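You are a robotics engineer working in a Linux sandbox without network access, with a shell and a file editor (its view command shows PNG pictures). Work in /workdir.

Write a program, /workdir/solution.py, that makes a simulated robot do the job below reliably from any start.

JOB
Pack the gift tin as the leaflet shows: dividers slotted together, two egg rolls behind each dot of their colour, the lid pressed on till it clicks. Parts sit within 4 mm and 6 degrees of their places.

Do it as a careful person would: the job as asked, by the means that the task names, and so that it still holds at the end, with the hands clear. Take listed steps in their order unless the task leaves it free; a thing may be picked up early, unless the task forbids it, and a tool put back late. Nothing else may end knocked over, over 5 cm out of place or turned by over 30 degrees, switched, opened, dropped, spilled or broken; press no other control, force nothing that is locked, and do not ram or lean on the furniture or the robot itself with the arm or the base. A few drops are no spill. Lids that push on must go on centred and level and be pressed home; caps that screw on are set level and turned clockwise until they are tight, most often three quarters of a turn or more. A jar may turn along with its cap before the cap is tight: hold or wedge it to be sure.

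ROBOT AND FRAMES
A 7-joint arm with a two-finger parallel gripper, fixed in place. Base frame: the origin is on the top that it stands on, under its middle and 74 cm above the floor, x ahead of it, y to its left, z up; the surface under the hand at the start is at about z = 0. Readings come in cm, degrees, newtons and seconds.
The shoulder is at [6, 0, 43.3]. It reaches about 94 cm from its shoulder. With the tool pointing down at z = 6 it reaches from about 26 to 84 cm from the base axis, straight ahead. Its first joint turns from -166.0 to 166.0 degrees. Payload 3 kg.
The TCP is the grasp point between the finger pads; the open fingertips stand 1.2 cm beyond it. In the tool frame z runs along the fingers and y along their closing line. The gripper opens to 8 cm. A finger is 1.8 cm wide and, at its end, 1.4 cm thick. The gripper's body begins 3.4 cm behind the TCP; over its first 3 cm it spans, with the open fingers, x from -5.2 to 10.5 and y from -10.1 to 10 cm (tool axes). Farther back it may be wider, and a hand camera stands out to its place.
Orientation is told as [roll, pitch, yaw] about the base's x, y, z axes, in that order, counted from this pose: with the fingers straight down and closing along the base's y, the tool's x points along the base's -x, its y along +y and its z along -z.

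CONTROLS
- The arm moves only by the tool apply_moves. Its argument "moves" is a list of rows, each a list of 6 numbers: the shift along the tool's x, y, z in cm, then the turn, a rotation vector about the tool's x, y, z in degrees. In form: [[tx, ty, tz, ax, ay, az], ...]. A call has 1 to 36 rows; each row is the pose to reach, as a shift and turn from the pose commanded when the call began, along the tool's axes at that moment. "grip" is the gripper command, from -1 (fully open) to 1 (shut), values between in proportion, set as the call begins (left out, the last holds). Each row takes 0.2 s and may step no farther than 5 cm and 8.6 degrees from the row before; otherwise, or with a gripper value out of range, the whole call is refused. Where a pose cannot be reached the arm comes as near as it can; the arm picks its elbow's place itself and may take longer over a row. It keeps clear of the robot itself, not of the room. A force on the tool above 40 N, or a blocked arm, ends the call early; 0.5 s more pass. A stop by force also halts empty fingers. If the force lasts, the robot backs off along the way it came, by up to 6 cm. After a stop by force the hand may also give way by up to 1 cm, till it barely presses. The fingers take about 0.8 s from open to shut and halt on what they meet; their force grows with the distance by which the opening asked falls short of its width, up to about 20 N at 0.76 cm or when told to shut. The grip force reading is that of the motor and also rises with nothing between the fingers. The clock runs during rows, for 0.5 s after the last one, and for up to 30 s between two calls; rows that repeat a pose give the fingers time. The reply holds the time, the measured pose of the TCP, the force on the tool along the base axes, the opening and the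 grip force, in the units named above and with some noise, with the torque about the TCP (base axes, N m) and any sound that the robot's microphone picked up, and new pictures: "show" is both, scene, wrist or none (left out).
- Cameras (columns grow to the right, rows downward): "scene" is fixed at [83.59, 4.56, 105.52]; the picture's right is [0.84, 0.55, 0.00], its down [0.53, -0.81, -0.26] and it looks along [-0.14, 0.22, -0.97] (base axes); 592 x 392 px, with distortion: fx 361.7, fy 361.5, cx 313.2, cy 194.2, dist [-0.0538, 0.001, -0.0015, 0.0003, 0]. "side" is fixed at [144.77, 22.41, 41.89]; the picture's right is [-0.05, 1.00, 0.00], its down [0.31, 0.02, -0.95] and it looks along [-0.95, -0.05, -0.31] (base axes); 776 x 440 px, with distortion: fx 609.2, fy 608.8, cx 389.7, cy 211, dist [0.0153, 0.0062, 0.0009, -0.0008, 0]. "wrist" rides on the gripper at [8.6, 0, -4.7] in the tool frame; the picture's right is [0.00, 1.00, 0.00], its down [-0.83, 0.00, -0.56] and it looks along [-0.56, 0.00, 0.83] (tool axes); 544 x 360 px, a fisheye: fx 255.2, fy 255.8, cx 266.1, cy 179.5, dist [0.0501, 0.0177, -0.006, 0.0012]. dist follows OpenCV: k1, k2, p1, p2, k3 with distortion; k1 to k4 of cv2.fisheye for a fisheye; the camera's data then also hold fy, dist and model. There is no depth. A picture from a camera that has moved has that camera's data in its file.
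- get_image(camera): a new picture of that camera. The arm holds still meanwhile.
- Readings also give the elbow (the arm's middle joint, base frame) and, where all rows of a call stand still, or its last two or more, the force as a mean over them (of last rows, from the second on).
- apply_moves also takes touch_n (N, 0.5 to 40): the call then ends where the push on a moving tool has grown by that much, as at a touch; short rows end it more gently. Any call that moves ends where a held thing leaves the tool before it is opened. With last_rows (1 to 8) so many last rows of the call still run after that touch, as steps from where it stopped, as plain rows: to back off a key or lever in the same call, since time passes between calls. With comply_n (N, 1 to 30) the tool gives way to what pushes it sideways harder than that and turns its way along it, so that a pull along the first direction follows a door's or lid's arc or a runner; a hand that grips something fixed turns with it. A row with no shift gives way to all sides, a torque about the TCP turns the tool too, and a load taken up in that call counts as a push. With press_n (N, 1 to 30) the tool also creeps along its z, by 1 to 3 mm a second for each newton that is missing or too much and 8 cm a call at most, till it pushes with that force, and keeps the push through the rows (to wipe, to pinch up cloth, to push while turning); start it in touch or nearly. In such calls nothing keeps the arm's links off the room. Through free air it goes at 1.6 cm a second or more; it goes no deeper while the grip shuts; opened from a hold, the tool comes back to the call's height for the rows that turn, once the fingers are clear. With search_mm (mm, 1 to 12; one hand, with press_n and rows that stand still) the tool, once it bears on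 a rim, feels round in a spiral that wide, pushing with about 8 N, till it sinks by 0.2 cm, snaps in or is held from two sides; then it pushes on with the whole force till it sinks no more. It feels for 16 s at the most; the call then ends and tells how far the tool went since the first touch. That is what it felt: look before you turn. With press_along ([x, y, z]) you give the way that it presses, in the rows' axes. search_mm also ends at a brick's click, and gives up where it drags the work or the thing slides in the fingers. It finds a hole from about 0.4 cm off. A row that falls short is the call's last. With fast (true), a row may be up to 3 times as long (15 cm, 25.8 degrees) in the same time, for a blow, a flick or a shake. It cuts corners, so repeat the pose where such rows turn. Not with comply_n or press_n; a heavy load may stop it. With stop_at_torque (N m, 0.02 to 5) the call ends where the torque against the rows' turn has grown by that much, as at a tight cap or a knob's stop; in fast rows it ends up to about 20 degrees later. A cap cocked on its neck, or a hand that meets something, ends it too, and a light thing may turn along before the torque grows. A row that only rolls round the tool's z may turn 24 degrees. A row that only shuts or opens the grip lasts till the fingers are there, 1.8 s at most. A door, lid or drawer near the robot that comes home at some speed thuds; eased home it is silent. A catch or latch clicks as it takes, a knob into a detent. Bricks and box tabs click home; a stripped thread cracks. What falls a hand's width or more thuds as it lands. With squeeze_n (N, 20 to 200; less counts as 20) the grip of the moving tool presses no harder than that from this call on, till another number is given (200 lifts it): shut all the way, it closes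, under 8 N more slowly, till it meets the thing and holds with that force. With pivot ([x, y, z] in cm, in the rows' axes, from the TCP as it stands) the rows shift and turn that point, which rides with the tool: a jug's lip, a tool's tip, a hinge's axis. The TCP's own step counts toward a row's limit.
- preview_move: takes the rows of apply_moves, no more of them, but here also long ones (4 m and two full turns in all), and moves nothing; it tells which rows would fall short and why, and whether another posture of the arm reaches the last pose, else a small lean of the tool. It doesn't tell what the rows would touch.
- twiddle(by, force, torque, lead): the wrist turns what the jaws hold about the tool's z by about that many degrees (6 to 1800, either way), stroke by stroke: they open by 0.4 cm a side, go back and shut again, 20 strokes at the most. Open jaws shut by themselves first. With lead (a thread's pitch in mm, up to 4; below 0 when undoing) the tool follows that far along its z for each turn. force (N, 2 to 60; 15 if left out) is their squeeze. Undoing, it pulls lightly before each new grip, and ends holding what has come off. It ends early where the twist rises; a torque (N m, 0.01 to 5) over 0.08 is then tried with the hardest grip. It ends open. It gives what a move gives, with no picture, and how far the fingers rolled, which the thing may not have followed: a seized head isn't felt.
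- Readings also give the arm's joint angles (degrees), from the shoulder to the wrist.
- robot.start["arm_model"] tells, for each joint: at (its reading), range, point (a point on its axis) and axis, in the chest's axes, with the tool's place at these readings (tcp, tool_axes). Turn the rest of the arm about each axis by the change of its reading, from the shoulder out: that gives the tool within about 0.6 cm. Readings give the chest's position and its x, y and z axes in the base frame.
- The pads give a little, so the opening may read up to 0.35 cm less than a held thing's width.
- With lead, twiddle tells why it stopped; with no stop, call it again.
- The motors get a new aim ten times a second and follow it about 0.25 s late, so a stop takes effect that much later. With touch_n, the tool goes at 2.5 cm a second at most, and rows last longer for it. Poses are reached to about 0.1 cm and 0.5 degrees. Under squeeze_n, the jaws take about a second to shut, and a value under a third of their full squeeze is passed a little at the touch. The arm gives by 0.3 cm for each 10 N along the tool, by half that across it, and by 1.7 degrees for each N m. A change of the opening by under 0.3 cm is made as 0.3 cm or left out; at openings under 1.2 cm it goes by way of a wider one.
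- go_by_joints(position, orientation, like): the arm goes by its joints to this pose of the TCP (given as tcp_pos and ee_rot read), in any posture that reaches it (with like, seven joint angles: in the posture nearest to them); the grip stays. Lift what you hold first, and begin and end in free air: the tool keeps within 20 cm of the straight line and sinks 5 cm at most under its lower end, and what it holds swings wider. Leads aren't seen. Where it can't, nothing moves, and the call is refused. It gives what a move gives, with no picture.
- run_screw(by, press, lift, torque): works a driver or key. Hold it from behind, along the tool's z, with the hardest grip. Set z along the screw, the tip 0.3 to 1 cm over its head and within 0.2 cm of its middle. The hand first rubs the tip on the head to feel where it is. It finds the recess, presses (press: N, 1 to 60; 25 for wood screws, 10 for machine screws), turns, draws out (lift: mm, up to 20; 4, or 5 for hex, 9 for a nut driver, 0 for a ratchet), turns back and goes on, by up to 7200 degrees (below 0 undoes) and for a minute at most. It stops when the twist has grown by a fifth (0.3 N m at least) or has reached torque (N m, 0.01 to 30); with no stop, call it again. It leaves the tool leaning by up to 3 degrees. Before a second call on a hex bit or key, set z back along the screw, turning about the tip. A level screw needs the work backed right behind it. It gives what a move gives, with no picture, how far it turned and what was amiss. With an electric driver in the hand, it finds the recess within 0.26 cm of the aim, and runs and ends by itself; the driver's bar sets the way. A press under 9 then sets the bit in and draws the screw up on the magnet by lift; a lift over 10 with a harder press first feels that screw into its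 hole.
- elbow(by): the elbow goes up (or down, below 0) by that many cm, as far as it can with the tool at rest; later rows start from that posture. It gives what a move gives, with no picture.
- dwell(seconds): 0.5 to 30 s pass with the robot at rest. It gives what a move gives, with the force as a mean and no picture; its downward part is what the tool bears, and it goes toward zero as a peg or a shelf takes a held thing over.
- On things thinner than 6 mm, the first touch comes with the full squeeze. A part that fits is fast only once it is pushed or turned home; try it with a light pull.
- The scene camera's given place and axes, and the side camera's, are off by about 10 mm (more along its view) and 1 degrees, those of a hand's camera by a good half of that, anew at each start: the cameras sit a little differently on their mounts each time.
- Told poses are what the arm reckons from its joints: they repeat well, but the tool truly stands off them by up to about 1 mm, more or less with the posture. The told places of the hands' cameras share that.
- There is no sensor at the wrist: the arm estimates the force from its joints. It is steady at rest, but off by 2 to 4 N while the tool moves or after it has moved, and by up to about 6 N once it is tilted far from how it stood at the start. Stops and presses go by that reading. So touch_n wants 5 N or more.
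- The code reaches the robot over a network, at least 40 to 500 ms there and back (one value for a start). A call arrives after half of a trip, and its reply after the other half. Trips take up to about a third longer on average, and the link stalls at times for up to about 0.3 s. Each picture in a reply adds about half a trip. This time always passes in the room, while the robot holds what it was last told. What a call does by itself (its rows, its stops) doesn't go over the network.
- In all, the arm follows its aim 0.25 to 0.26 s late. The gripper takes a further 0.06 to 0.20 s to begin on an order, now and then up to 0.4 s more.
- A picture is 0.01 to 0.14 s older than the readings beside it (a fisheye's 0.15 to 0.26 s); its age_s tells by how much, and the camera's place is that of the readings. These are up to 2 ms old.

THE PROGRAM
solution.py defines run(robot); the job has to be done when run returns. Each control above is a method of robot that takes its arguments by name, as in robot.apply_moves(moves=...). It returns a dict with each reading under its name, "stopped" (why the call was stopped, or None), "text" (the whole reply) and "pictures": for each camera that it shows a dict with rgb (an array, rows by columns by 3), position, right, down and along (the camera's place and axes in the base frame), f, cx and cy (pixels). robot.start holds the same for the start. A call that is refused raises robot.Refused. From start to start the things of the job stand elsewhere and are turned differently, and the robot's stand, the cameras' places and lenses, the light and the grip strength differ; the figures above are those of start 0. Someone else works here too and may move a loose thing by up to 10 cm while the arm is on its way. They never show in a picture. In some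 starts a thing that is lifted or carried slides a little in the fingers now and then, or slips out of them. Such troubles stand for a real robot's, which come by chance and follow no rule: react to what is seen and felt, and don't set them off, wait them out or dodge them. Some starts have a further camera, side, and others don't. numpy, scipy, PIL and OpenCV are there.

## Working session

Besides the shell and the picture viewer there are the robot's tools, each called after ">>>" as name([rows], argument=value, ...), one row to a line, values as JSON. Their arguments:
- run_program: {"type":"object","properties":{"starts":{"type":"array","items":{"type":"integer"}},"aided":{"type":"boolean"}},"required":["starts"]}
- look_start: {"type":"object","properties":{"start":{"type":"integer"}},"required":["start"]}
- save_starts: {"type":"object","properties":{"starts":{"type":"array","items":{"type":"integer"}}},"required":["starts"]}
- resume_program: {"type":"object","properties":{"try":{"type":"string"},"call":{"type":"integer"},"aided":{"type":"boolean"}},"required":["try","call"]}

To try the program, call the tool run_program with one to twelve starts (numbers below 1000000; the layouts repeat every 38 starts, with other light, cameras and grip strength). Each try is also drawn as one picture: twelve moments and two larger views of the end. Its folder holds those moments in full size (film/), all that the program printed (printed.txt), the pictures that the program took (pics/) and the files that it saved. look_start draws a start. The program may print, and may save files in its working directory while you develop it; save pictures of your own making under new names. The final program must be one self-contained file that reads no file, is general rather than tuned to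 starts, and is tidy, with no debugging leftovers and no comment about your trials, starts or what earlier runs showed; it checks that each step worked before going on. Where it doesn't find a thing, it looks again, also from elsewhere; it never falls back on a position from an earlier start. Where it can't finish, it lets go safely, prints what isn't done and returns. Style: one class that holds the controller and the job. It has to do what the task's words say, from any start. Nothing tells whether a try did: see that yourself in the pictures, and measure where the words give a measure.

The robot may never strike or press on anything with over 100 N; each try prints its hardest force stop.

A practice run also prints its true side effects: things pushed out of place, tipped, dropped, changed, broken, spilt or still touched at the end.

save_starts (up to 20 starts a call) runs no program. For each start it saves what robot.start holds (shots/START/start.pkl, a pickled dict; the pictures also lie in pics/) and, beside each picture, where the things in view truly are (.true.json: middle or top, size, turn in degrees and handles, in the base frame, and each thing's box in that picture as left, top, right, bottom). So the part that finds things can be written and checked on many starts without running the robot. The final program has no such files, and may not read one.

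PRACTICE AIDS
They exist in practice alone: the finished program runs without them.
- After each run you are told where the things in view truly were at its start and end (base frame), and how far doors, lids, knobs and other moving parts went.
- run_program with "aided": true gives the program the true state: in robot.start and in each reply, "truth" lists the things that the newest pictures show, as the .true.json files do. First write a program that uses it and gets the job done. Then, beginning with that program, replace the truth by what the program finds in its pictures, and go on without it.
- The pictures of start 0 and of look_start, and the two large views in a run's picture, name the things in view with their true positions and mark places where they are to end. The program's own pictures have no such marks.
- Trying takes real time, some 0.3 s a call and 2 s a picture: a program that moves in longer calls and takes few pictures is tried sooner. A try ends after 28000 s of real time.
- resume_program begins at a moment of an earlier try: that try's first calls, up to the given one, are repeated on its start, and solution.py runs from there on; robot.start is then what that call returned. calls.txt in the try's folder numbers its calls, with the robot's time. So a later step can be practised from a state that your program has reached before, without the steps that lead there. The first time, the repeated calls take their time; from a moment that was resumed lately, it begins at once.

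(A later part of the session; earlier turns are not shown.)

```bash
cd /workdir; sed -n 290,505p dev/p3_job.py
```

```text
                found = scan(view, self.model(name), [(p, np.arange(0, turn, 15)) for p in spots], span, 0.5, z)
            for likeness, T in found:
                taken = [P for other, P in self.places.items() if other != "leaflet"]
                taken += [P for other, P in self.ruled_out if other == name]
                printed = name == "lid" and np.isfinite(cast(
                    placed(self.places["leaflet"], leaflet_model()), eye, unit(carry(T, [(0, 0, z)]) - eye))[1][0])
                if likeness > least and not printed and all(norm((P - T)[:2, 3]) > 7 for P in taken):
                    self.places[name] = T
                    break

    def survey(self):
        """Looks from one high pose after another until every thing has a place."""
        for azimuth in (None, 20, 75, -35, 50, -10, 105, -70):
            if len(self.places) == 5:
                return
            if azimuth is not None:
                point = carry(flat(SHOULDER[0], 0, azimuth), (45, 0, 0))
                view = self.look_at(point, [azimuth], 56, (12, 20))
                if view is None:
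                    continue
            self.spot(self.view(self.robot.get_image(camera="scene")["pictures"]["scene"]))
            if azimuth is not None:
                self.spot(view)
        if len(self.places) < 5:
            raise RuntimeError("not found: " + ", ".join({"tin", "rack", "block", "lid", "leaflet"} - set(self.places)))

    def track(self, name, view, anew=False):
        """Measures a thing's pose in a hand camera's picture; tells whether it was found near its place."""
        solids, old = self.model(name), self.places[name]
        if name == "tin" and not anew:
            T, share = fit(view, solids, old, IN_STAND, others=view["hidden"])
            if share > 0.25:
                self.places[name] = T
            return share > 0.25 or self.parts[-1]["on"] == "hand"    # the held lid may hide the tin
        shifts = [(x, 0, 0) for x in (np.arange(-3, 4) * 0.8 if name == "lid" else (0,))]
        T, share = (old, 0.0) if anew else best_fit(view, solids, old, shifts, ON_TABLE, others=view["hidden"])
        if share < 0.55 or name == "lid":
            yaws = heading(old) + np.arange(0, 360 if name == "rack" else 180, 10) - 90
            _, rough = search(view, solids, old[:2, 3], 12, yaws)
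            _, rough = search(view, solids, rough[:2, 3], 1.5, heading(rough) + np.arange(-6, 7, 3), 0.4)
            moved, better = best_fit(view, solids, rough, shifts, ON_TABLE, others=view["hidden"])
            if better > share + 0.06:
                T, share = moved, better
        if share > 0.38:
            self.places[name] = flat(T[0, 3], T[1, 3], heading(T), T[2, 3])
        return share > 0.38

    def inspect(self, name, yaws=range(0, 360, 30)):
        """Finds a thing from near by, from several sides if need be; gives the picture."""
        for _ in range(4):
            self.survey()
            point = carry(self.places[name], (0, 3.5 * (name == "rack"), 4))
            for distance in (27, 34):
                view = self.look_at(point, yaws, distance, (-10, 0, 12, 25))
                if view and self.track(name, view, anew=True):
                    self.known.add(name)
                    return view
                yaws = heading(self.hand()) + np.array([-90, -60, 60, 90])
            if name not in self.known:
                self.ruled_out.append((name, self.places.pop(name)))
                yaws = range(0, 360, 30)
        raise RuntimeError(f"the {name} was not found")

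    def still_there(self, name, view):
        """Whether a thing is where the arm was sent to it; if not, its new place is found."""
        old = self.places[name]
        if not self.track(name, view):
            self.inspect(name)
            return False
        change = six(inv(old) @ self.places[name])
        return norm(change[:2]) < 1.0 and abs(change[5]) < 5

    def calibrate(self):
        """Looks at the tin from all round; from that, finds it and how the hand camera sits on its mount."""
        for _ in range(3):
            self.survey()
            views, matches, tin = [], [], self.places["tin"]
            for yaw, tilt, aside in ((0, 25, 5), (90, 0, -5), (135, 15, 6), (180, 25, -5), (270, 0, 5), (315, 15, -6)):
                view = self.look_at(carry(tin, (0, 0, 5)), heading(tin) + yaw + np.array([-15, 0, 15]), 24, [tilt], aside)
                if view is None:
                    continue
                likeness, T = search(view, tin_model(), tin[:2, 3], 6, heading(tin) + np.arange(-12, 13, 3), 0.4)
                T, share = fit(view, tin_model(), T, (1, 1, 1, 1, 1, 3), (7, 4, 2), view["hidden"])
                if likeness > 0.55 and share > 0.45:
                    tin = flat(T[0, 3], T[1, 3], heading(T))
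                    views.append(view)
                    matches.append(match_edges(view, tin_model(), T, 2, view["hidden"]))
                elif not views:
                    break
            if len(views) >= 4:
                break
            self.ruled_out.append(("tin", self.places.pop("tin")))
            self.places.pop("leaflet")
        else:
            raise RuntimeError("the tin was not found")
        return self.adjust(views, matches, tin)

    def adjust(self, views, matches, tin):
        """Fits the camera's mount and the tin's place to the tin's edges, then to the finger pads' as well."""
        tools = [view["told"] @ inv(MOUNT) for view in views]

        def poses(x):
            return [pose(slack) @ tin @ flat(*x[6:9]) for slack in x[9:].reshape(-1, 3)] + tools

        x, doubt = np.zeros(9 + 3 * len(views)), np.r_[[1.5] * 6, 2, 2, 3, [0.03] * 3 * len(views)]
        for scale, reach in ((30, 0), (4, 0), (1, 6), (4, 2), (1, 0), (0.8, 0)):
            x = solve(lambda v: np.concatenate([misses(view, match, T, view["told"] @ pose(v[:3], v[3:6]))
                                                for view, match, T in zip(views * 2, matches, poses(v))]),
                      np.concatenate([match[3] for match in matches]), doubt, x, scale)
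            self.lens = pose(x[:3], x[3:6])
            views = [dict(view, camera=view["told"] @ self.lens) for view in views]
            if reach:
                matches = [match_edges(view, tin_model(), T, 1.5, view["hidden"]) for view, T in zip(views, poses(x))]
                matches += [match_edges(view, pad_model(), T, reach) for view, T in zip(views, tools)]
        self.places["tin"] = tin @ flat(*x[6:9])
        self.known.add("tin")
        return views

    def read_dots(self, views):
        """Finds the tin's front and the flavour of each dot on it."""
        readings = []
        for view, turn in itertools.product(views, (0, 180)):
            T = self.places["tin"] @ flat(0, 0, turn)
            if unit(carry(inv(T), view["camera"][:3, 3]) - DOTS[2])[1] < -0.25:
                patch = [(u, 0, v) for u in (-0.3, 0, 0.3) for v in (-0.3, 0, 0.3)]
                colours = np.median(sample(view, carry(T, DOTS[:, None] + patch)), 1)
                if np.isfinite(colours).all():
                    readings.append((*name_flavours(colours), T))
        if not readings or min(r[1] for r in readings) > 0.3:
            raise RuntimeError("the dots on the tin could not be read")
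        self.dots, _, self.places["tin"] = min(readings, key=lambda r: r[1])

    def ring_colours(self, view, rolls):
        """The colours of these rolls' top rings; NaN for those that are mostly hidden."""
        ring = 0.72 * CIRCLE + (0, 0, HEIGHT["roll"])
        points, eye = np.array([carry(self.where(roll), ring) for roll in rolls]), view["camera"][:3, 3]
        colours = sample(view, points)
        hidden = np.isfinite(cast(view["hidden"], eye, unit(points - eye).reshape(-1, 3))[1]).reshape(len(rolls), -1)
        clear = ~hidden & np.isfinite(colours[..., 0])
        return np.array([np.percentile(c[k], 65, axis=0) if k.mean() > 0.9 else UNKNOWN for c, k in zip(colours, clear)])

    def read_rolls(self):
        """Tells the flavour of each roll in the block, from as many sides as that takes."""
        rolls, seen = self.parts_on("block"), []
        for turn in (0, 60, -60, 120, 180):
            yaws = heading(self.hand()) + turn + np.arange(-20, 21, 20) if seen else range(0, 360, 30)
            seen.append(self.ring_colours(self.inspect("block", yaws), rolls))
            if np.isfinite(seen).any(0).all():
                flavours, misfit = name_flavours(np.nanmedian(seen, 0))
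                if misfit < 0.3 + 0.02 * len(seen):
                    for roll, flavour, colour in zip(rolls, flavours, np.nanmedian(seen, 0)):
                        roll.update(flavour=flavour, colour=colour)
                    return
        raise RuntimeError("the rolls' flavours could not be told")

    def read_lid(self):
        """Finds the lid and which way round it lies: its large lettering is on the far half."""
        view = self.inspect("lid")
        self.track_leaflet([view])
        lid = self.places["lid"]
        band = np.array([(x, y, HEIGHT["lid"]) for x in np.linspace(-4.8, 4.8, 40) for y in np.linspace(0.2, 1.3, 6)])
        bright = [np.nanmean(sample(view, carry(lid @ flat(0, 0, a), band[None]))) for a in (0, 180)]
        self.places["lid"] = lid @ flat(0, 0, 180 * int(np.argmax(bright)))

    def track_leaflet(self, views):
        for view in views:
            T = self.places["leaflet"]
            likeness, T = search(view, leaflet_model(), T[:2, 3], 10, heading(T) + np.arange(-20, 21, 4), 0.8, 6)
            T, share = fit(view, leaflet_model(), T, (1, 1, 0.05, 0.1, 0.1, 3), (8, 4, 3), view["hidden"])
            if likeness > 0.5:
                self.places["leaflet"] = T
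                return

    # ------------------------------------------------------------ taking and setting parts

    def grasps(self, kind):
        """Pairs of a cost and a tool pose in the part's frame; deep grasps are the safer ones."""
        if kind == "roll":
            return [(abs(tilt) / 15 + z - 7, downward((0, 0, z), yaw, tilt))
                    for yaw in range(0, 360, 15) for tilt in (0, 12, 22, 30, 38, 46) for z in (7.0, 8.0)[:1 + (tilt > 0)]]
        if kind == "lid":
            return [(abs(tilt) / 8 + abs(x) / 2 + abs(z - 2.9) + abs(roll) / 2, downward((x, 0, z), yaw, tilt, roll))
                    for yaw in (0, 180) for tilt in (0, 12) for x in (-3.5, -2, 0, 2, 3.5) for z in (2.9, 3.6)
                    for roll in (-14, -7, 0, 7, 14)]
        tilts = (0, 10, 18) if kind == "long" else (-20, -10, 0, 12, 22, 30, 36, 42, 48, 55, 65)
        return [(abs(tilt) / 25 + 1.5 * (z - 6.2) + 1.5 * abs(x), downward((x, 0, z), yaw, tilt)) for yaw in (0, 180)
                for tilt in tilts for z in (6.2, 7.1, 7.7) for x in ((0,) if kind == "long" else (-1.6, 0, 1.6))]

    def releases(self, kind, grasp, seat):
        """The ways in which a part may stand in its seat, the tool's poses for letting go, and the way down to them."""
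        turns = {"roll": range(0, 360, 15), "lid": (0,)}.get(kind, (0, 180))
        seats, lift = [seat @ flat(0, 0, turn) for turn in turns], self.release_lift(kind, grasp)
        return seats, raised(self.places["tin"] @ seats @ grasp, lift), CARRY_HEIGHT - seat[2, 3] - lift

    def release_lift(self, kind, grasp):
        """How far over its seat a part is let go, so that the fingertips keep above what is in the tin."""
        if kind in ("long", "lid"):
            return 0.0
        dip = 1.2 * abs(grasp[2, 2]) + 0.9 * abs(grasp[2, 0])
        return HEIGHT[kind] + 0.25 + dip - grasp[2, 3]

    def ways(self, lows, lifts, costs, fingers):
        """Of these tool poses, those that can be reached from above: index and posture over it.
        The best come first, but postures like one that was offered before come last."""
        obstacles = self.obstacles()
        found = []
        for k, (low, lift) in enumerate(zip(lows, lifts)):
            column = [raised(low, z) for z in np.linspace(0, lift, 4)]
            gap = hand_gaps(column, HAND_BALLS, obstacles).min()
            if gap > 0.2 and (fingers is None or hand_gaps(column, finger_balls(fingers), obstacles).min() > 0.1):
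                a, b = postures(low), postures(column[-1])
                if len(a) and len(b) and np.isfinite(costs[k]):
                    extra = costs[k] + 4 * max(1.2 - gap, 0)
                    found.append((extra + strain(a).min() + (strain(b) + np.abs(b - self.joints()).max(1) / 150).min(),
                                  k, column[-1]))
        offered, spare = [], []
```

```bash
cd /workdir; cat dev/p1_vision.py
```

```text
"""Packs the egg roll gift tin: long divider, short dividers, rolls by flavour, lid.

Lengths are in cm and angles in degrees. A pose is a 4 x 4 matrix. A part's frame lies at the
middle of its foot, with z up and y along the line on which the fingers close on it.
"""
import functools
import itertools

import cv2
import numpy as np
from numpy.linalg import inv, norm
from scipy.optimize import linear_sum_assignment
from scipy.spatial.transform import Rotation

# ---------------------------------------------------------------- poses


def pose(shift=(0, 0, 0), turn=(0, 0, 0)):
    """The pose with this shift and this rotation vector."""
    T = np.eye(4)
    T[:3, :3] = Rotation.from_rotvec(np.array(turn, float), degrees=True).as_matrix()
    T[:3, 3] = shift
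    return T


def flat(x, y, yaw, z=0.0):
    return pose((x, y, z), (0, 0, yaw))


def raised(T, by):
    return pose((0, 0, by)) @ T


def downward(point, yaw, tilt=0, roll=0):
    """A tool pose with the fingers down; tilt lifts the camera's side, roll one end of the hand."""
    return pose(point, (0, 0, yaw)) @ pose(turn=(roll, 0, 0)) @ pose(turn=(0, 180 + tilt, 0))


def six(T):
    """Shift and rotation vector of a pose."""
    return np.r_[T[:3, 3], Rotation.from_matrix(T[:3, :3]).as_rotvec(degrees=True)]


def carry(T, points):
    return np.asarray(points, float) @ T[:3, :3].T + T[:3, 3]


def heading(T):
    return np.degrees(np.arctan2(T[1, 0], T[0, 0]))


def unit(v):
    return v / (norm(v, axis=-1, keepdims=True) + 1e-12)


def frame(x, y, z, origin):
    """The pose whose axes are nearest to these three."""
    u, _, v = np.linalg.svd(np.array([x, y, z], float).T)
    T = pose(origin)
    T[:3, :3] = u @ v
    return T


# ---------------------------------------------------------------- the things

TABLE, PAPER, RUBBER, UNKNOWN = (112, 132, 150), (172, 175, 175), (35, 40, 45), (np.nan,) * 3
WOOD, WOOD_SIDE = (138, 100, 62), (105, 75, 48)
WALNUT, WALNUT_SIDE = (66, 43, 35), (50, 33, 28)
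CARD, CARD_EDGE = (150, 150, 143), (190, 190, 185)
GREEN, GREEN_SIDE, NECK = (38, 82, 52), (28, 62, 44), (100, 112, 98)
GOLD, GOLD_DARK, SHINE = (135, 124, 88), (80, 70, 38), (150, 150, 130)
FLAVOURS = {"plain": (160, 120, 58), "cocoa": (62, 38, 30), "green tea": (88, 112, 42),
            "strawberry": (158, 96, 110), "black sesame": (74, 72, 74)}

FLOOR, NECK_FOOT, RIM, PITCH = 1.5, 6.27, 7.7, 2.64
HEIGHT = {"long": 7.7, "short": 7.7, "roll": 8.5, "lid": 4.35}
HALF = {"long": (6.5, 0.1), "short": (2.44, 0.1), "roll": (1.0, 1.0), "lid": (6.94, 2.87)}
RACK_SLOTS = [flat(0, 8.5, 0, 1.2)] + [flat(x, 0, 90, 1.2) for x in (-6.3, -2.1, 2.1, 6.3)]
HOLES = [flat(4.6 * k, y, 0, 0.8) for y in (-2.7, 2.7) for k in range(-2, 3)]
DOTS = np.array([(k * 2.65, -2.72, 4.85) for k in range(-2, 3)])
LEAFLET_FACE = pose(turn=(61, 0, 0))
CIRCLE = np.array([(np.cos(t), np.sin(t), 0) for t in np.arange(24) * np.pi / 12])


def solid(outline, sweep, cap, side=None):
    """A convex outline swept along a vector: its faces, their colours and its edges."""
    a, sweep = np.array(outline, float), np.array(sweep, float)
    b = np.roll(a, -1, 0)
    middle = a.mean(0) + sweep / 2
    end = np.cross(a[1] - a[0], a[2] - a[1])
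    normals = unit(np.vstack([np.cross(b - a, sweep), end, end]))
    on = np.vstack([a, a[0], a[0] + sweep])
    normals *= np.sign(((on - middle) * normals).sum(1))[:, None]
    return dict(normals=normals, offsets=(on * normals).sum(1), middle=middle,
                radius=norm(np.vstack([a, a + sweep]) - middle, axis=1).max(),
                colours=np.array([side or cap] * len(a) + [cap] * 2, float),
                edges=np.stack([np.vstack([a, a + sweep, a]), np.vstack([b, b + sweep, a + sweep])], 1))


def limits(*ranges):
    """Ranges as sorted pairs; a single number stands for that much to either side."""
    return np.array([sorted(r) if np.ndim(r) else (-r, r) for r in ranges], float)


def box(x, y, z, top, side=None, corner=0.0):
    (x0, x1), (y0, y1), (z0, z1) = limits(x, y, z)
    c = corner
    ring = [(x0 + c, y0), (x1 - c, y0), (x1, y0 + c), (x1, y1 - c),
            (x1 - c, y1), (x0 + c, y1), (x0, y1 - c), (x0, y0 + c)][::1 if c else 2]
    return solid([(u, v, z0) for u, v in ring], (0, 0, z1 - z0), top, side)


def disc(middle, radius, sweep, cap, side=None):
    """A cylinder along y or z."""
    t = np.arange(14) * np.pi / 7
    ring = np.outer(np.cos(t), (1, 0, 0)) + np.outer(np.sin(t), (0, 0, 1) if sweep[1] else (0, 1, 0))
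    return solid(middle + 1.017 * radius * ring, sweep, cap, side)


def placed(T, solids):
    out = []
    for s in solids:
        normals = s["normals"] @ T[:3, :3].T
        out.append(dict(s, normals=normals, offsets=s["offsets"] + normals @ T[:3, 3],
                        middle=carry(T, s["middle"]), edges=carry(T, s["edges"])))
    return out


def part_model(kind, flavour=None):
    (x, y), h = HALF[kind], HEIGHT[kind]
    if kind == "roll":
        colour = np.array(FLAVOURS.get(flavour, (95, 80, 60)))
        return [disc((0, 0, 0), 0.93, (0, 0, h), tuple(colour), tuple(0.85 * colour)),
                disc((0, 0, h), 0.48, (0, 0, 0.01), tuple(0.3 * colour))]
    if kind == "lid":
        solids = [box(x, y, (0, h), GREEN, corner=0.34)]
        for s in (-1, 1):
            solids += [box(5.9, (s * 2.06, s * 2.18), (h, h + 0.01), GOLD),
                       box((s * 6.07, s * 6.19), 1.9, (h, h + 0.01), GOLD)]
        return solids
    c = 0.35
    ring = [(c - x, 0), (x - c, 0), (x, c), (x, h - c), (x - c, h), (c - x, h), (-x, h - c), (-x, c)]
    return [solid([(u, -y, z) for u, z in ring], (0, 2 * y, 0), CARD, CARD_EDGE)]


def tin_model():
    solids = [box(10.3, 4.14, (0, 1.15), WOOD, WOOD_SIDE), box(6.56, 2.52, (1.15, FLOOR), GOLD)]
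    for s in (-1, 1):
        solids += [box((s * 6.9, s * 8.2), 4.18, (1.15, 3.93), WOOD, WOOD_SIDE),
                   box(6.9, (s * 2.85, s * 4.18), (1.15, 2.33), WOOD, WOOD_SIDE),
                   box(6.56, (s * 2.52, s * 2.54), (FLOOR, RIM), SHINE, GOLD_DARK),
                   box((s * 6.56, s * 6.58), 2.52, (FLOOR, RIM), SHINE, GOLD_DARK)]
        for z, colour in (((1.15, NECK_FOOT), GREEN_SIDE), ((NECK_FOOT, RIM), NECK)):
            solids += [box(6.76, (s * 2.54, s * 2.72), z, SHINE, colour),
                       box((s * 6.58, s * 6.76), 2.72, z, SHINE, colour)]
    return solids


def dots_model(flavours):
    return [disc(middle, radius, (0, -depth, 0), colour) for middle, flavour in zip(DOTS, flavours)
            for radius, depth, colour in ((0.9, 0.01, SHINE), (0.78, 0.02, FLAVOURS[flavour]))]


def rack_model():
    solids = [box(7.96, (-3.46, 10.4), (0, 1.2), WALNUT, WALNUT_SIDE)]
    for k, slot in enumerate(RACK_SLOTS):
        solids += placed(slot, [box(2.3 if k else 5.2, 1.0, (0, 2.2), WALNUT, WALNUT_SIDE)])
    return solids


def block_model():
    return [box(11.98, 5.29, (0, 4.0), WOOD, WOOD_SIDE)] + [
        disc(hole[:3, 3] + (0, 0, 3.2), 1.2, (0, 0, 0.01), WALNUT) for hole in HOLES]


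def leaflet_model():
    """The printed face, in a frame at the middle of its foot; it leans back toward +y."""
    solids = [box(21, (0, 30.4), (-0.1, 0), PAPER), box((5.9, 19.7), (1.8, 7.6), (0, 0.02), GREEN_SIDE)]
    for x, y in (((-6.7, 1.7), (2.0, 8.3)), ((-18, -12.5), (4, 7)), ((-19.3, -11.5), (19.7, 24))):
        solids.append(box(x, y, (0, 0.02), GREEN_SIDE))
    for x, y in itertools.product((-15.5, -5.3, 4.8, 15), (10.8, 19.6)):
        solids.append(box((x - 3, x + 3), (y, y + 3.2), (0, 0.01), NECK))
    return placed(LEAFLET_FACE, solids)


def finger_model(opening):
    """What the fingers hide from the hand camera, in the tool frame."""
    y = opening / 2
    return [box(1.2, (s * near, s * far), z, UNKNOWN) for s in (-1, 1)
            for near, far, z in ((y + 0.15, y + 1.8, (-1.2, 1.5)), (y + 0.6, y + 3.0, (-4, -0.6)))]


def pad_model():
    """The outer corners of the dark pads of the wide open fingers, in the tool frame."""
    return [box((0.89, 0.9), (s * 4.4, s * 4.97), (-0.1, 0.97), RUBBER) for s in (-1, 1)]


def cast(solids, eye, rays):
    """Colour and distance of what each unit ray from the eye meets first."""
    depth = np.full(len(rays), np.inf)
    colour = np.tile(np.array(TABLE, float), (len(rays), 1))
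    for s in solids:
        to = s["middle"] - eye
        spare = to @ to - s["radius"] ** 2
        near = np.flatnonzero(rays @ to > (np.sqrt(spare) if spare > 0 else -np.inf))
        slope = s["normals"] @ rays[near].T + 1e-12
        reach = (s["offsets"] - s["normals"] @ eye)[:, None] / slope
        enter = np.where(slope < 0, reach, -np.inf)
        first = enter.max(0)
        hit = (first > 0) & (first < depth[near]) & (first < np.where(slope > 0, reach, np.inf).min(0))
        depth[near[hit]] = first[hit]
        colour[near[hit]] = s["colours"][enter[:, hit].argmax(0)]
    return colour, depth


# ---------------------------------------------------------------- pictures

MOUNT = frame((0, 1, 0), (-0.8269, 0, -0.5624), (-0.5624, 0, 0.8269), (8.58, 0, -4.72))
OPPONENT = np.array([[0.3, 0.3, 0.3], [0.71, 0, -0.71], [-0.41, 0.82, -0.41]]).T


def project(view, points, camera=None):
    """Pixels of points of the base frame; far outside the picture for those that the lens misses."""
    T = view["camera"] if camera is None else camera
    x, y, z = np.moveaxis((points - T[:3, 3]) @ T[:3, :3], -1, 0)
    k = view["dist"]
    r = np.hypot(x, y) + 1e-9
    angle = np.arctan2(r, z)
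    if view["model"] == "fisheye":
        s = angle * np.polyval([k[3], k[2], k[1], k[0], 1], angle ** 2) / r
        u, v = x * s, y * s
    else:
        a, b = x / np.maximum(z, r / 2), y / np.maximum(z, r / 2)
        r2 = a * a + b * b
        s = np.polyval([k[4], k[1], k[0], 1], r2)
        u = a * s + 2 * k[2] * a * b + k[3] * (r2 + 2 * a * a)
        v = b * s + 2 * k[3] * a * b + k[2] * (r2 + 2 * b * b)
    pixels = np.stack([view["f"] * u + view["cx"], view["fy"] * v + view["cy"]], -1)
    return np.where((angle < 1.05)[..., None], pixels, -1e4)


def sample(view, points):
    """Colours seen at an array of rows of points; NaN outside the picture."""
    return cv2.remap(view["rgb"], project(view, points).astype(np.float32), None, cv2.INTER_LINEAR,
                     borderMode=cv2.BORDER_CONSTANT, borderValue=UNKNOWN)


def tones(rgb):
    """Brightness, warmth and greenness, in a form in which a change of light is a mere offset."""
    return (np.log(np.asarray(rgb) + 12.0) @ (OPPONENT * (0.7, 1.0, 1.5))).astype(np.float32)


def name_flavours(colours):
    """The flavours that fit these colours best, each used equally often, and the worst misfit."""
    names = list(FLAVOURS) * (len(colours) // len(FLAVOURS))
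    seen, known = tones(colours), tones([FLAVOURS[name] for name in names])
    misfit = norm((seen - seen.mean(0))[:, None] - (known - known.mean(0)), axis=2)
    rows, columns = linear_sum_assignment(misfit ** 2)
    return [names[k] for k in columns], misfit[rows, columns].max()


def search(view, solids, middle, span, yaws, cell=0.5, z=3.0):
    """The likeness (1 at best) and the likeliest pose of a thing standing within span of middle."""
    eye, centre = view["camera"][:3, 3], np.array([middle[0], middle[1], z])
    best = (-1.0, flat(*middle, 0))

    def grid(n, step):
        u, v = np.meshgrid(np.arange(-n, n + 1) * step, np.arange(-n, n + 1) * step)
        return centre + np.stack([u, v, 0 * u], -1)

    if np.isnan(sample(view, grid(1, span))).all():
        return best
    corners = np.vstack([s["edges"][:, 0] for s in solids])
    sights = [carry(flat(*middle, yaw), corners) - eye for yaw in yaws]
    shadows = [(eye + p * (z - eye[2]) / np.minimum(p[:, 2:], -3) - centre)[:, :2] for p in sights]
    half, slide = int(min(np.abs(shadows).max(), 45) / cell + 5), int(span / cell + 1)
    seen = tones(sample(view, grid(half + slide, cell)))
    known = np.isfinite(seen[..., 0]).astype(np.float32)
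    seen = cv2.GaussianBlur(np.nan_to_num(seen - np.nanmean(seen, (0, 1))), (0, 0), 0.8) * known[..., None]
    layers = [known, (seen ** 2).sum(2), *cv2.split(seen)]
    rays = unit(grid(half, cell) - eye)
    for yaw, shadow in zip(yaws, shadows):
        mask = np.zeros(rays.shape[:2], np.uint8)
        cv2.fillConvexPoly(mask, cv2.convexHull(np.rint(shadow / cell + half).astype(np.int32)), 1)
        mask = cv2.dilate(mask, cv2.getStructuringElement(cv2.MORPH_ELLIPSE, (7, 7))) > 0
        back = inv(flat(*middle, yaw))
        drawn = np.tile(np.array(TABLE, float), mask.shape + (1,))
        drawn[mask] = cast(solids, carry(back, eye), rays[mask] @ back[:3, :3].T)[0]
        drawn = cv2.GaussianBlur(tones(drawn), (0, 0), 0.8)
        drawn = (drawn - drawn[mask].mean(0)) * mask[..., None]
        count, power, *sums = [cv2.matchTemplate(a, mask.astype(np.float32), cv2.TM_CCORR) for a in layers]
        spread = np.maximum(power - sum(a * a for a in sums) / np.maximum(count, 1), 0)
        likeness = 2 * cv2.matchTemplate(seen, drawn, cv2.TM_CCORR) / (spread + (drawn ** 2).sum() + 1e-6)
        row, column = np.unravel_index(likeness.argmax(), likeness.shape)
        if likeness[row, column] > best[0]:
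            x, y = centre[:2] + (np.array([column, row]) - slide) * cell
            best = (float(likeness[row, column]), flat(x, y, yaw))
    return best


def scan(view, solids, tiles, span, cell, z):
    """The likeliest poses of a thing, best first; tiles pair a place with the yaws to try round it."""
    rough = [search(view, solids, middle, span, yaws, 1.7 * cell, z) for middle, yaws in tiles]
    rough = [T for likeness, T in sorted(rough, key=lambda found: -found[0])[:7] if likeness > 0.2]
    fine = [search(view, solids, T[:2, 3], 8 * cell, heading(T) + np.arange(-12, 13, 4), cell, z) for T in rough]
    return sorted(fine, key=lambda found: -found[0])


def match_edges(view, solids, T, reach, others=()):
    """Points on a thing's visible edges, the pixels where the picture shows them (up to reach
    pixels off), the edges' normals there and how far each match can be trusted."""
    eye, f = view["camera"][:3, 3], view["f"]
    edges = np.vstack([s["edges"] for s in solids])
    along = edges[:, 1] - edges[:, 0]
    counts = np.ceil(norm(along, axis=1) / norm(carry(T, edges.mean(1)) - eye, axis=1) * f / 5 - 0.2).astype(int)
    which = np.repeat(np.arange(len(edges)), counts)
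    share = (np.arange(len(which)) - np.repeat(np.cumsum(counts) - counts, counts) + 0.5) / counts[which]
    points = edges[which, 0] + along[which] * share[:, None]
    sight = carry(T, points) - eye
    scene = placed(T, solids) + list(others)
    clear = cast(scene, eye, unit(sight))[1] > norm(sight, axis=1) - 0.05
    points, sight = points[clear], unit(sight[clear])
    across = unit(np.cross(sight, along[which[clear]] @ T[:3, :3].T)) / f

    steps = np.arange(-2.75, 3, 0.5)
    rays = unit(sight[:, None] + across[:, None] * steps[:, None]).reshape(-1, 3)
    drawn = np.diff(cast(scene, eye, rays)[0].reshape(-1, len(steps), 3) @ OPPONENT, axis=1)
    useful = (norm(drawn[:, len(steps) // 2 - 1], axis=1) > 16) & np.isfinite(drawn).all((1, 2))
    points, sight, across, drawn = [a[useful] for a in (points, sight, across, drawn)]
    if len(points) == 0:
        return points, points[:, :2], points[:, :2], points[:, 0]
    taps = np.arange(len(steps) + 3)
    drawn = np.einsum("ij,njc->nic", np.exp(-0.5 * ((taps[:, None] - taps[2:-2]) / 1.6) ** 2), drawn)
    drawn /= norm(drawn, axis=(1, 2), keepdims=True)

    slide, tangent = int(2 * reach) + 1, np.cross(across, sight)
    steps = (np.arange(len(taps) + 2 * slide + 1) - len(taps) / 2 - slide) / 2
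    line = eye + sight[:, None] + across[:, None] * steps[:, None]
    seen = sum(sample(view, line + k * tangent[:, None]) for k in (-1.5, 0, 1.5)) / 3
    inside = np.isfinite(seen).all((1, 2))
    seen = np.lib.stride_tricks.sliding_window_view(np.diff(np.nan_to_num(seen) @ OPPONENT, axis=1), len(taps), 1)
    product = np.einsum("nsci,nic->ns", seen, drawn)
    likeness = product / (norm(seen, axis=(2, 3)) + 2.5)
    shifts = np.arange(-slide, slide + 1) / 2
    peak = (product[:, 1:-1] >= product[:, :-2]) & (product[:, 1:-1] >= product[:, 2:])
    merit = peak * (likeness * np.exp(-0.25 * (shifts / reach) ** 2))[:, 1:-1]
    k, n = merit.argmax(1) + 1, np.arange(len(points))
    a, b, c = product[n, k - 1], product[n, k], product[n, k + 1]
    shift = shifts[k] + 0.5 * np.clip((a - c) / (2 * (a - 2 * b + c) - 1e-9), -0.5, 0.5)
    trust = np.clip((likeness[n, k] - 0.4) / 0.35, 0, 1) * (merit.max(1) > 0)
    pixels = project(view, eye + sight + across * shift[:, None])
    normals = unit((project(view, eye + sight + tangent) - project(view, eye + sight))[:, ::-1] * (1, -1))
    return points[inside], pixels[inside], normals[inside], trust[inside]


def misses(view, match, T, camera=None):
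    """By how many pixels the matched edges lie off, with the thing at pose T."""
    points, pixels, normals, _ = match
    return ((project(view, carry(T, points), camera) - pixels) * normals).sum(1)


def solve(residuals, trust, doubt, x, scale):
    """Robust least squares; doubt tells how far each unknown may be expected to lie from zero."""
    for _ in range(6):
        r = residuals(x)
        J = np.stack([(residuals(x + 1e-3 * e) - r) / 1e-3 for e in np.eye(len(x))], 1)
        w = 0.25 * trust / (1 + (r / scale) ** 2) ** 2
        x = x - np.linalg.solve(J.T @ (J * w[:, None]) + np.diag(1 / doubt ** 2), J.T @ (r * w) + x / doubt ** 2)
    return x


def fit(view, solids, guess, doubt, reaches=(6, 3, 1.5), others=()):
    """The pose near guess that lays a thing's edges on the picture's, and the share that agree."""
    def moved(v):
        return guess @ pose(v[:3], v[3:])

    x = np.zeros(6)
    for reach in reaches:
        match = match_edges(view, solids, moved(x), reach, others)
        if len(match[0]) < 12:
            return guess, 0.0
        x = solve(lambda v: misses(view, match, moved(v)), match[3], np.array(doubt, float), x, 0.6 * reach)
    return moved(x), float(np.mean((match[3] > 0.3) & (np.abs(misses(view, match, moved(x))) < 1.0)))


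def best_fit(view, solids, guess, shifts, *settings, **options):
    """The best of the fits that begin at these shifts from guess; near ones are preferred."""
    fits = [fit(view, solids, guess @ pose(shift), *settings, **options) for shift in shifts]
    return max(fits, key=lambda found: found[1] - 0.02 * norm((found[0] - guess)[:3, 3]))
```

```bash
cd /workdir; cat dev/p2_arm.py; cat dev/dbg.py; cat dev/t15.py; cat dev/sum.sh; cat /tmp/ed.py
```

```text
# ---------------------------------------------------------------- the arm

SHOULDER, UPPER_ARM, FOREARM, WRIST = np.array([(6, 0, 43.3), (8.25, 0, 31.6), (-8.25, 0, 38.4), (-8.8, 0, 20.7)])
RANGES = np.array([(-164, 164), (-99, 99), (-164, 164), (33, 174), (-164, 164), (-33, 179), (-209, 119)], float)
HAND_BALLS = np.array([(x, y, -4.5, 1.1) for x in (-0.9, 0.9) for y in np.linspace(-9, 9, 11)]
                      + [(0, y, -7.6, 3.0) for y in np.linspace(-7.3, 7.3, 6)]
                      + [(-4.4, -0.9, -5.2, 1.0), (-4.4, 0.9, -5.2, 1.0), (-3.6, 0, -7, 2.2), (9.2, 0, -5.6, 2.2),
                         (6.5, 0, -7.3, 1.0), (0, -6, -13.5, 3.0), (0, 0, -12.5, 4.5), (0, 0, -16.5, 4.5)])


def spin(axis, angles):
    """Rotation matrices about the y (1) or z (2) axis, for an array of angles."""
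    c, s = np.cos(np.radians(angles)), np.sin(np.radians(angles))
    i, j = (axis + 1) % 3, (axis + 2) % 3
    R = np.zeros(np.shape(angles) + (3, 3))
    R[..., axis, axis], R[..., i, i], R[..., j, j], R[..., j, i], R[..., i, j] = 1, c, c, s, -s
    return R


def links(q):
    """Elbow, wrist and tool poses for rows of joint angles."""
    q = np.atleast_2d(q).T
    R = spin(2, q[0]) @ spin(1, q[1]) @ spin(2, q[2])
    elbow = SHOULDER + R @ UPPER_ARM
    R = R @ spin(1, q[3])
    wrist = elbow + R @ FOREARM
    R = R @ spin(2, q[4]) @ spin(1, q[5])
    tools = np.tile(np.eye(4), (len(R), 1, 1))
    tools[:, :3, 3], tools[:, :3, :3] = wrist + R @ WRIST, R @ spin(2, q[6])
    return elbow, wrist, tools


def postures(T):
    """Rows of joint angles that put the tool at pose T, with the last joint stepped through its range."""
    q7, wrist_side, shoulder_side = [a.ravel() for a in np.meshgrid(np.arange(-206, 118, 3.0), (1, -1), (1, -1))]
    R = T[:3, :3] @ spin(2, -q7)
    d = T[:3, 3] - R @ WRIST - SHOULDER
    bend = ((d ** 2).sum(1) - UPPER_ARM @ UPPER_ARM - FOREARM @ FOREARM) / (2 * norm(UPPER_ARM) * norm(FOREARM))
    straight = np.arctan2(UPPER_ARM[0], UPPER_ARM[2]) - np.arctan2(FOREARM[0], FOREARM[2])
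    q4 = np.degrees(straight + np.arccos(np.clip(bend, -1, 1)))
    a, _, b = (spin(1, -q4) @ UPPER_ARM + FOREARM).T
    x, y, z = np.einsum("nij,ni->jn", R, d)
    sine = -y / a
    cosine = wrist_side * np.sqrt(np.maximum(1 - sine ** 2, 0))
    q5 = np.degrees(np.arctan2(sine, cosine))
    q6 = (np.degrees(np.arctan2(a * cosine, b) - np.arctan2(x, z)) + 90) % 360 - 90
    R = R @ spin(1, -q6) @ spin(2, -q5) @ spin(1, -q4)
    s = shoulder_side
    q1, q2, q3 = np.degrees([np.arctan2(s * R[:, 1, 2], s * R[:, 0, 2]), s * np.arccos(np.clip(R[:, 2, 2], -1, 1)),
                             np.arctan2(s * R[:, 2, 1], -s * R[:, 2, 0])])
    q = np.stack([q1, q2, q3, q4, q5, q6, q7], 1)
    return q[(np.abs(bend) < 1) & (np.abs(sine) < 1) & ((q > RANGES[:, 0] + 2) & (q < RANGES[:, 1] - 2)).all(1)]


def strain(q):
    """How awkward rows of joint angles are: near the ends of their ranges, twisted, or folded up."""
    q = np.atleast_2d(q)
    spare = np.minimum(q - RANGES[:, 0], RANGES[:, 1] - q)
    _, wrist, tools = links(q)
    flange = tools[:, :3, 3] - WRIST[2] * tools[:, :3, 2]
    crowded = sum(np.maximum(23 - norm((p - SHOULDER)[:, :2], axis=1), 0) for p in (wrist, flange))
    return ((3 * np.exp(-spare / 9)).sum(1) + (q[:, 2] / 90) ** 2 + (q[:, 4] / 90) ** 2
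            + np.maximum(q[:, 3] - 163, 0) / 3 + 0.7 * crowded)


@functools.lru_cache(4096)
def least_strain(entries):
    """How awkward the arm is at best with the tool at the pose that has these entries."""
    q = postures(np.reshape(entries, (4, 4)))
    return strain(q).min() if len(q) else np.inf


def obstacle(T, x, y, z, rounding=0.0):
    span = limits(x, y, z)
    return np.r_[inv(T @ pose(span.mean(1)))[:3].ravel(), (span[:, 1] - span[:, 0]) / 2, rounding]


def gaps(balls, obstacles):
    """For each row of balls (x, y, z, radius), the least distance to the obstacles."""
    o = np.array(obstacles)
    back = o[:, :12].reshape(-1, 3, 4)
    local = (balls[..., :3] @ back[:, :, :3].reshape(-1, 3).T).reshape(balls.shape[:-1] + (-1, 3)) + back[:, :, 3]
    out = np.abs(local) - o[:, 12:15]
    distance = norm(np.maximum(out, 0), axis=-1) + np.minimum(out.max(-1), 0) - o[:, 15]
    return (distance - balls[..., 3:]).min((-2, -1))


def finger_balls(opening):
    return np.array([(0, s * (opening / 2 + y), z, 0.95) for s in (-1, 1)
                     for y, z in ((0.6, 0.3), (0.7, -1.0), (1.7, -2.4))])


def part_balls(kind):
    x, y = HALF[kind]
    return np.array([(u, v, z, 0) for u in np.linspace(-x, x, int(x) + 2) for v in (-y, y) for z in (0, 2, 4)])


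STAND = [obstacle(pose(), 200, 200, (-20, 0)), obstacle(pose(), (-20, 14.5), (-14, 22), (0, 10)),
         obstacle(pose((-16.5, 17, 0)), 0, 0, (0, 150), 4.0)]
COLUMN = [obstacle(pose(), (-3, 6), 0.5, (10, 16), 6.8), obstacle(pose(), (6, 6), 0, (10, 44), 5.8)]


def hand_gaps(tools, balls, obstacles):
    """For an array of tool poses, how far the balls that ride on the tool keep from everything."""
    tools = np.asarray(tools)
    middles = balls[:, :3] @ tools[:, :3, :3].transpose(0, 2, 1) + tools[:, None, :3, 3]
    return gaps(np.concatenate([middles, np.tile(balls[:, 3:], (len(tools), 1, 1))], 2), STAND + COLUMN + obstacles)


def arm_gaps(q, obstacles):
    """For rows of joint angles, how far the arm's links keep from the room."""
    elbow, wrist, tools = links(q)
    chain = [(tools[:, :3, 3] - WRIST[2] * tools[:, :3, 2], 6.0), (wrist, 8.5), ((2 * wrist + elbow) / 3, 8.5),
             ((wrist + 2 * elbow) / 3, 8.0), (elbow, 10.0), ((elbow + SHOULDER) / 2, 8.0)]
    return gaps(np.stack([np.c_[p, np.full(len(p), r)] for p, r in chain], 1), STAND + obstacles)


def between(a, b):
    return np.linspace(a, b, int(np.abs(b - a).max() / 2) + 3)




# ---- development hooks
import pickle, time, traceback
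np.set_printoptions(precision=2, suppress=True, linewidth=200)
_fit, _search, _names = fit, search, name_flavours
LOG = []; TRACE = []
_print = print
_out = []
def print(*a):
    if not _out: _out.append(open('log.txt', 'w'))
    _print(*a, file=_out[0], flush=True)
class Spy:
    def __init__(s, r): s.r = r; s.start = r.start; s.Refused = r.Refused; s.n = 0; s.truth = {}
    def __getattr__(s, name):
        def call(**k):
            s.n += 1
            try: o = getattr(s.r, name)(**k)
            except s.Refused as e:
                print('  #%d REFUSED %s %s' % (s.n, name, str(e)[:30]), np.array(TRACE[-1]['joint angles']).round() if TRACE else '', np.round(k.get('like', 0))); raise
            if name == 'preview_move':
                if 'would fall short' in o: print('  #%d preview: %s' % (s.n, o['text'][:260]))
            elif name != 'get_image':
                m = k.get('moves')
                if VERB or o['stopped'] and k.get('touch_n') != 8 or o.get('heard') or 'out of reach' in o['text']:
                    print('  #%d %s t%.0f %s p%s F%s w%.2f/%.1f %s %s %s' % (s.n, name[:5], o['clock'], np.array(m[-1]) if m else np.array(o['joint angles']).round(), np.array(o['tcp_pos']), np.array(o['force']), o['grip_width'], o['gripper_force'], (o['stopped'] or '')[:90], o.get('heard', ''), 'OUT OF REACH' * ('out of reach' in o['text'])))
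                if name == 'go_by_joints' and np.abs(np.array(o['joint angles']) - k['like']).max() > 8: print('  #%d posture differs' % s.n, np.array(k['like']).round(), np.array(o['joint angles']).round())
            if 'truth' in o: s.truth = o['truth']
            if name != 'preview_move' and 'tcp_pos' in o:
                TRACE.append(dict(n=s.n, name=name, args=k, **{a: b for a, b in o.items() if a != 'pictures'}))
            return o
        return call
class Dev(GiftTinJob):
    def note(s, *a): print('[#%d t%.0f]' % (s.robot.n, s.state['clock']), *a)
    def true(s, part):
        c = carry(s.where(part), (0, 0, HEIGHT[part['kind']] / 2)); key = part['kind'] if part['kind'] != 'roll' else part['flavour'] + ' egg'
        T = [t for t in s.robot.truth if key in t['name']]
        if not T: return ''
        t = min(T, key=lambda t: norm(t['centre'] - c)); W = s.where(part)
        return 'true-belief %s dyaw %.1f tilt %s(%.1f)' % ((t['centre'] - c) @ W[:3, :3], 0 if part['kind'] == 'roll' else (t['yaw'] - heading(W) + 90) % 180 - 90, t['tilt'], np.degrees(np.arccos(min(1, W[2, 2]))))
    def look(s):
        v = super().look(); v['n'] = s.robot.n
        LOG.append(dict(n=s.robot.n, pic=s.state['pictures']['wrist'], lens=s.lens, hand=s.hand(), places=dict(s.places), parts=[dict(p) for p in s.parts], dots=s.dots, truth=s.robot.truth, state={k: v for k, v in s.state.items() if k not in ('pictures', 'truth')}))
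        return v
    def spot(s, view):
        t = time.process_time(); super().spot(view); s.note('spot', view['model'], {k: six(v)[[0, 1, 5]].round(0).tolist() for k, v in s.places.items()}, '%.0fs' % (time.process_time() - t))
    def calibrate(s):
        v = super().calibrate(); s.note('calibrate', len(v), 'lens', six(s.lens), 'tin', six(s.places['tin'])); return v
    def track(s, name, view, anew=False):
        a = s.places[name]; FITS.clear(); ok = super().track(name, view, anew)
        s.note('track', name, 'anew' * anew, ok, FITS, six(inv(a) @ s.places[name])); return ok
    def track_leaflet(s, views):
        a = s.places['leaflet']; FITS.clear(); super().track_leaflet(views); s.note('leaflet', FITS, six(inv(a) @ s.places['leaflet']))
    def take(s, part, seat):
        s.note('TAKE', part['kind'], part['flavour'], s.where(part)[:3, 3]); super().take(part, seat)
        s.note('taken', part['on'], 'w', s.state['grip_width'], s.state['gripper_force'], 'tilt %.0f' % np.degrees(np.arcsin(s.hand()[2, 0])), inv(part['at'])[:3, 3], s.joints().round())
    def in_hand(s, part, view):
        FITS.clear(); a = part['at']; b = s.true(part); r = super().in_hand(part, view); s.note('in_hand', FITS, six(inv(a) @ part['at']), '| before', b, '| after', s.true(part)); return r
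    def shows(s, view, part):
        FITS.clear(); r = super().shows(view, part); x = ''
        if part['kind'] == 'roll':
            T = s.where(part); middles = np.array([(x, y, HEIGHT["roll"]) for x, y in itertools.product(np.linspace(-0.5, 0.5, 11), repeat=2)])
            ring, hole = [tones(sample(view, carry(T, middles[:, None] + r * CIRCLE))) for r in (0.7, 0.22)]
            contrast = np.nan_to_num(np.percentile(ring[..., 0], 20, axis=1) - np.percentile(hole[..., 0], 70, axis=1)); k = contrast.argmax()
            x = 'c%.2f m%.2f %s' % (contrast[k], norm(np.median(ring[k], 0) - tones(part["colour"])), middles[k, :2])
        s.note('shows', part['on'], r, FITS, x, s.true(part)); return r
    def grip(s, kind):
        n = len(TRACE); super().grip(kind)
        if kind == 'roll': s.note('grip', ' '.join('%.2f/%.1f%s' % (r['grip_width'], r['gripper_force'], '!' * bool(r['stopped'])) for r in TRACE[n:]))
    def draw_out_rack(s, part):
        a = s.places['rack']; s.note('DRAW OUT', s.where(part)[:2, 3]); super().draw_out_rack(part); s.note('DRAWN', six(inv(a) @ s.places['rack']), s.where(part)[:2, 3])
    def press(s, *a):
        r = super().press(*a); s.note('press' if r else 'PRESS', r, 'z', TRACE[-2]['tcp_pos'][2], s.true(a[0])); return r
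    def lower(s, *a):
        if a[0]['kind'] == 'roll': s.note('lower', s.true(a[0]))
        r = super().lower(*a)
        if not r: s.note('LOWER FAILED')
        return r
    def recover(s, part, seat):
        s.note('RECOVER', part['kind']); return super().recover(part, seat)
    def route(s, goal):
        r = super().route(goal)
        if r is None: s.note('no route')
        return r
FITS = []
def fit(*a, **k):
    r = _fit(*a, **k); FITS.append(round(r[1], 2)); FITS[:] = FITS if len(FITS) < 4 else [max(FITS)]; return r
def name_flavours(c):
    r = _names(c); print('   flavours', [n[:2] for n in r[0]], round(float(r[1]), 2)); return r
VERB = False
LIMIT = 900
def run(robot):
    import faulthandler; faulthandler.dump_traceback_later(LIMIT, exit=True, file=open('hang.txt', 'w'))
    job = Dev(Spy(robot))
    try: job.run()
    except Exception: print(traceback.format_exc()); _print(traceback.format_exc()[-500:])
    job.note('END'); pickle.dump(LOG, open('log.pkl', 'wb')); pickle.dump(TRACE, open('trace.pkl', 'wb')); faulthandler.cancel_dump_traceback_later()
from r3 import *
import glob,re
for f in sorted(glob.glob('/workdir/runs/02[3-9]*/log.pkl')):
    run=f.split('/')[-2]; L=pickle.load(open(f,'rb')); m=re.search(r'\[#(\d+) t\d+\] TAKE lid',open(f.replace('.pkl','.txt')).read())
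    if not m: continue
    n=int(m.group(1)); R=[r for r in L if r['n']<=n][-1]; N=[r for r in L if r['n']>n][0]; lid=N['places']['lid']; tr=[t for t in N['truth'] if 'lid' in t['name']][0]
    out=[]
    for r in (R,N):
        v=mkview(r['pic']); v['camera']=v['told']@r['lens']
        band = np.array([[(x, y, HEIGHT["lid"]) for x in np.linspace(-4.8, 4.8, 120)] for y in np.linspace(0.2, 1.3, 8)])
        S=[sample(v, carry(lid @ flat(0, 0, a), band)) for a in (0,180)]
        out.append([round(float(np.nanmean(s))) for s in S]+[round(float(np.nanmean(np.nanstd(s[...,0]-cv2.blur(s[...,0],(25,1)),1)))) for s in S])
    print(run,round((heading(lid)-tr['yaw']+90)%360-90),out)
#!/bin/bash
cd /workdir
for d in runs/$1*; do echo "== $d refusals $(grep -c REFUSED $d/log.txt) $(cat $d/hang.txt | head -3 | tr '\n' ' ')"; grep -E "Not done|Error|RECOVER|LOWER F|PRESS|stopped|blocked|no route|taken [^h]|False|None \[0" $d/log.txt | grep -vE "TAKE|in row (8|2[0-9]): the force" | cut -c1-${2:-170} | head -${3:-9}; done
cd dev; timeout 200 python slide.py "$1*" | cut -c1-700
import re
class Ed:
    def __init__(s,p): s.p='/workdir/dev/'+p; s.s=open(s.p).read()
    def rep(s,a,b,n=1):
        assert s.s.count(a)>=1,a
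        if n==1: assert s.s.count(a)==1,(s.s.count(a),a)
        s.s=s.s.replace(a,b)
    def method(s,name,new):
        m=re.search(r'    def %s\(self.*?(?=\n    def |\n    # ---|\n\n\ndef )'%name,s.s,re.S); assert m,name
        s.s=s.s[:m.start()]+new.strip('\n')+('\n' if not s.s[m.end():].startswith('\n\n\ndef') else '')+s.s[m.end():]
    def save(s): open(s.p,'w').write(s.s)
```

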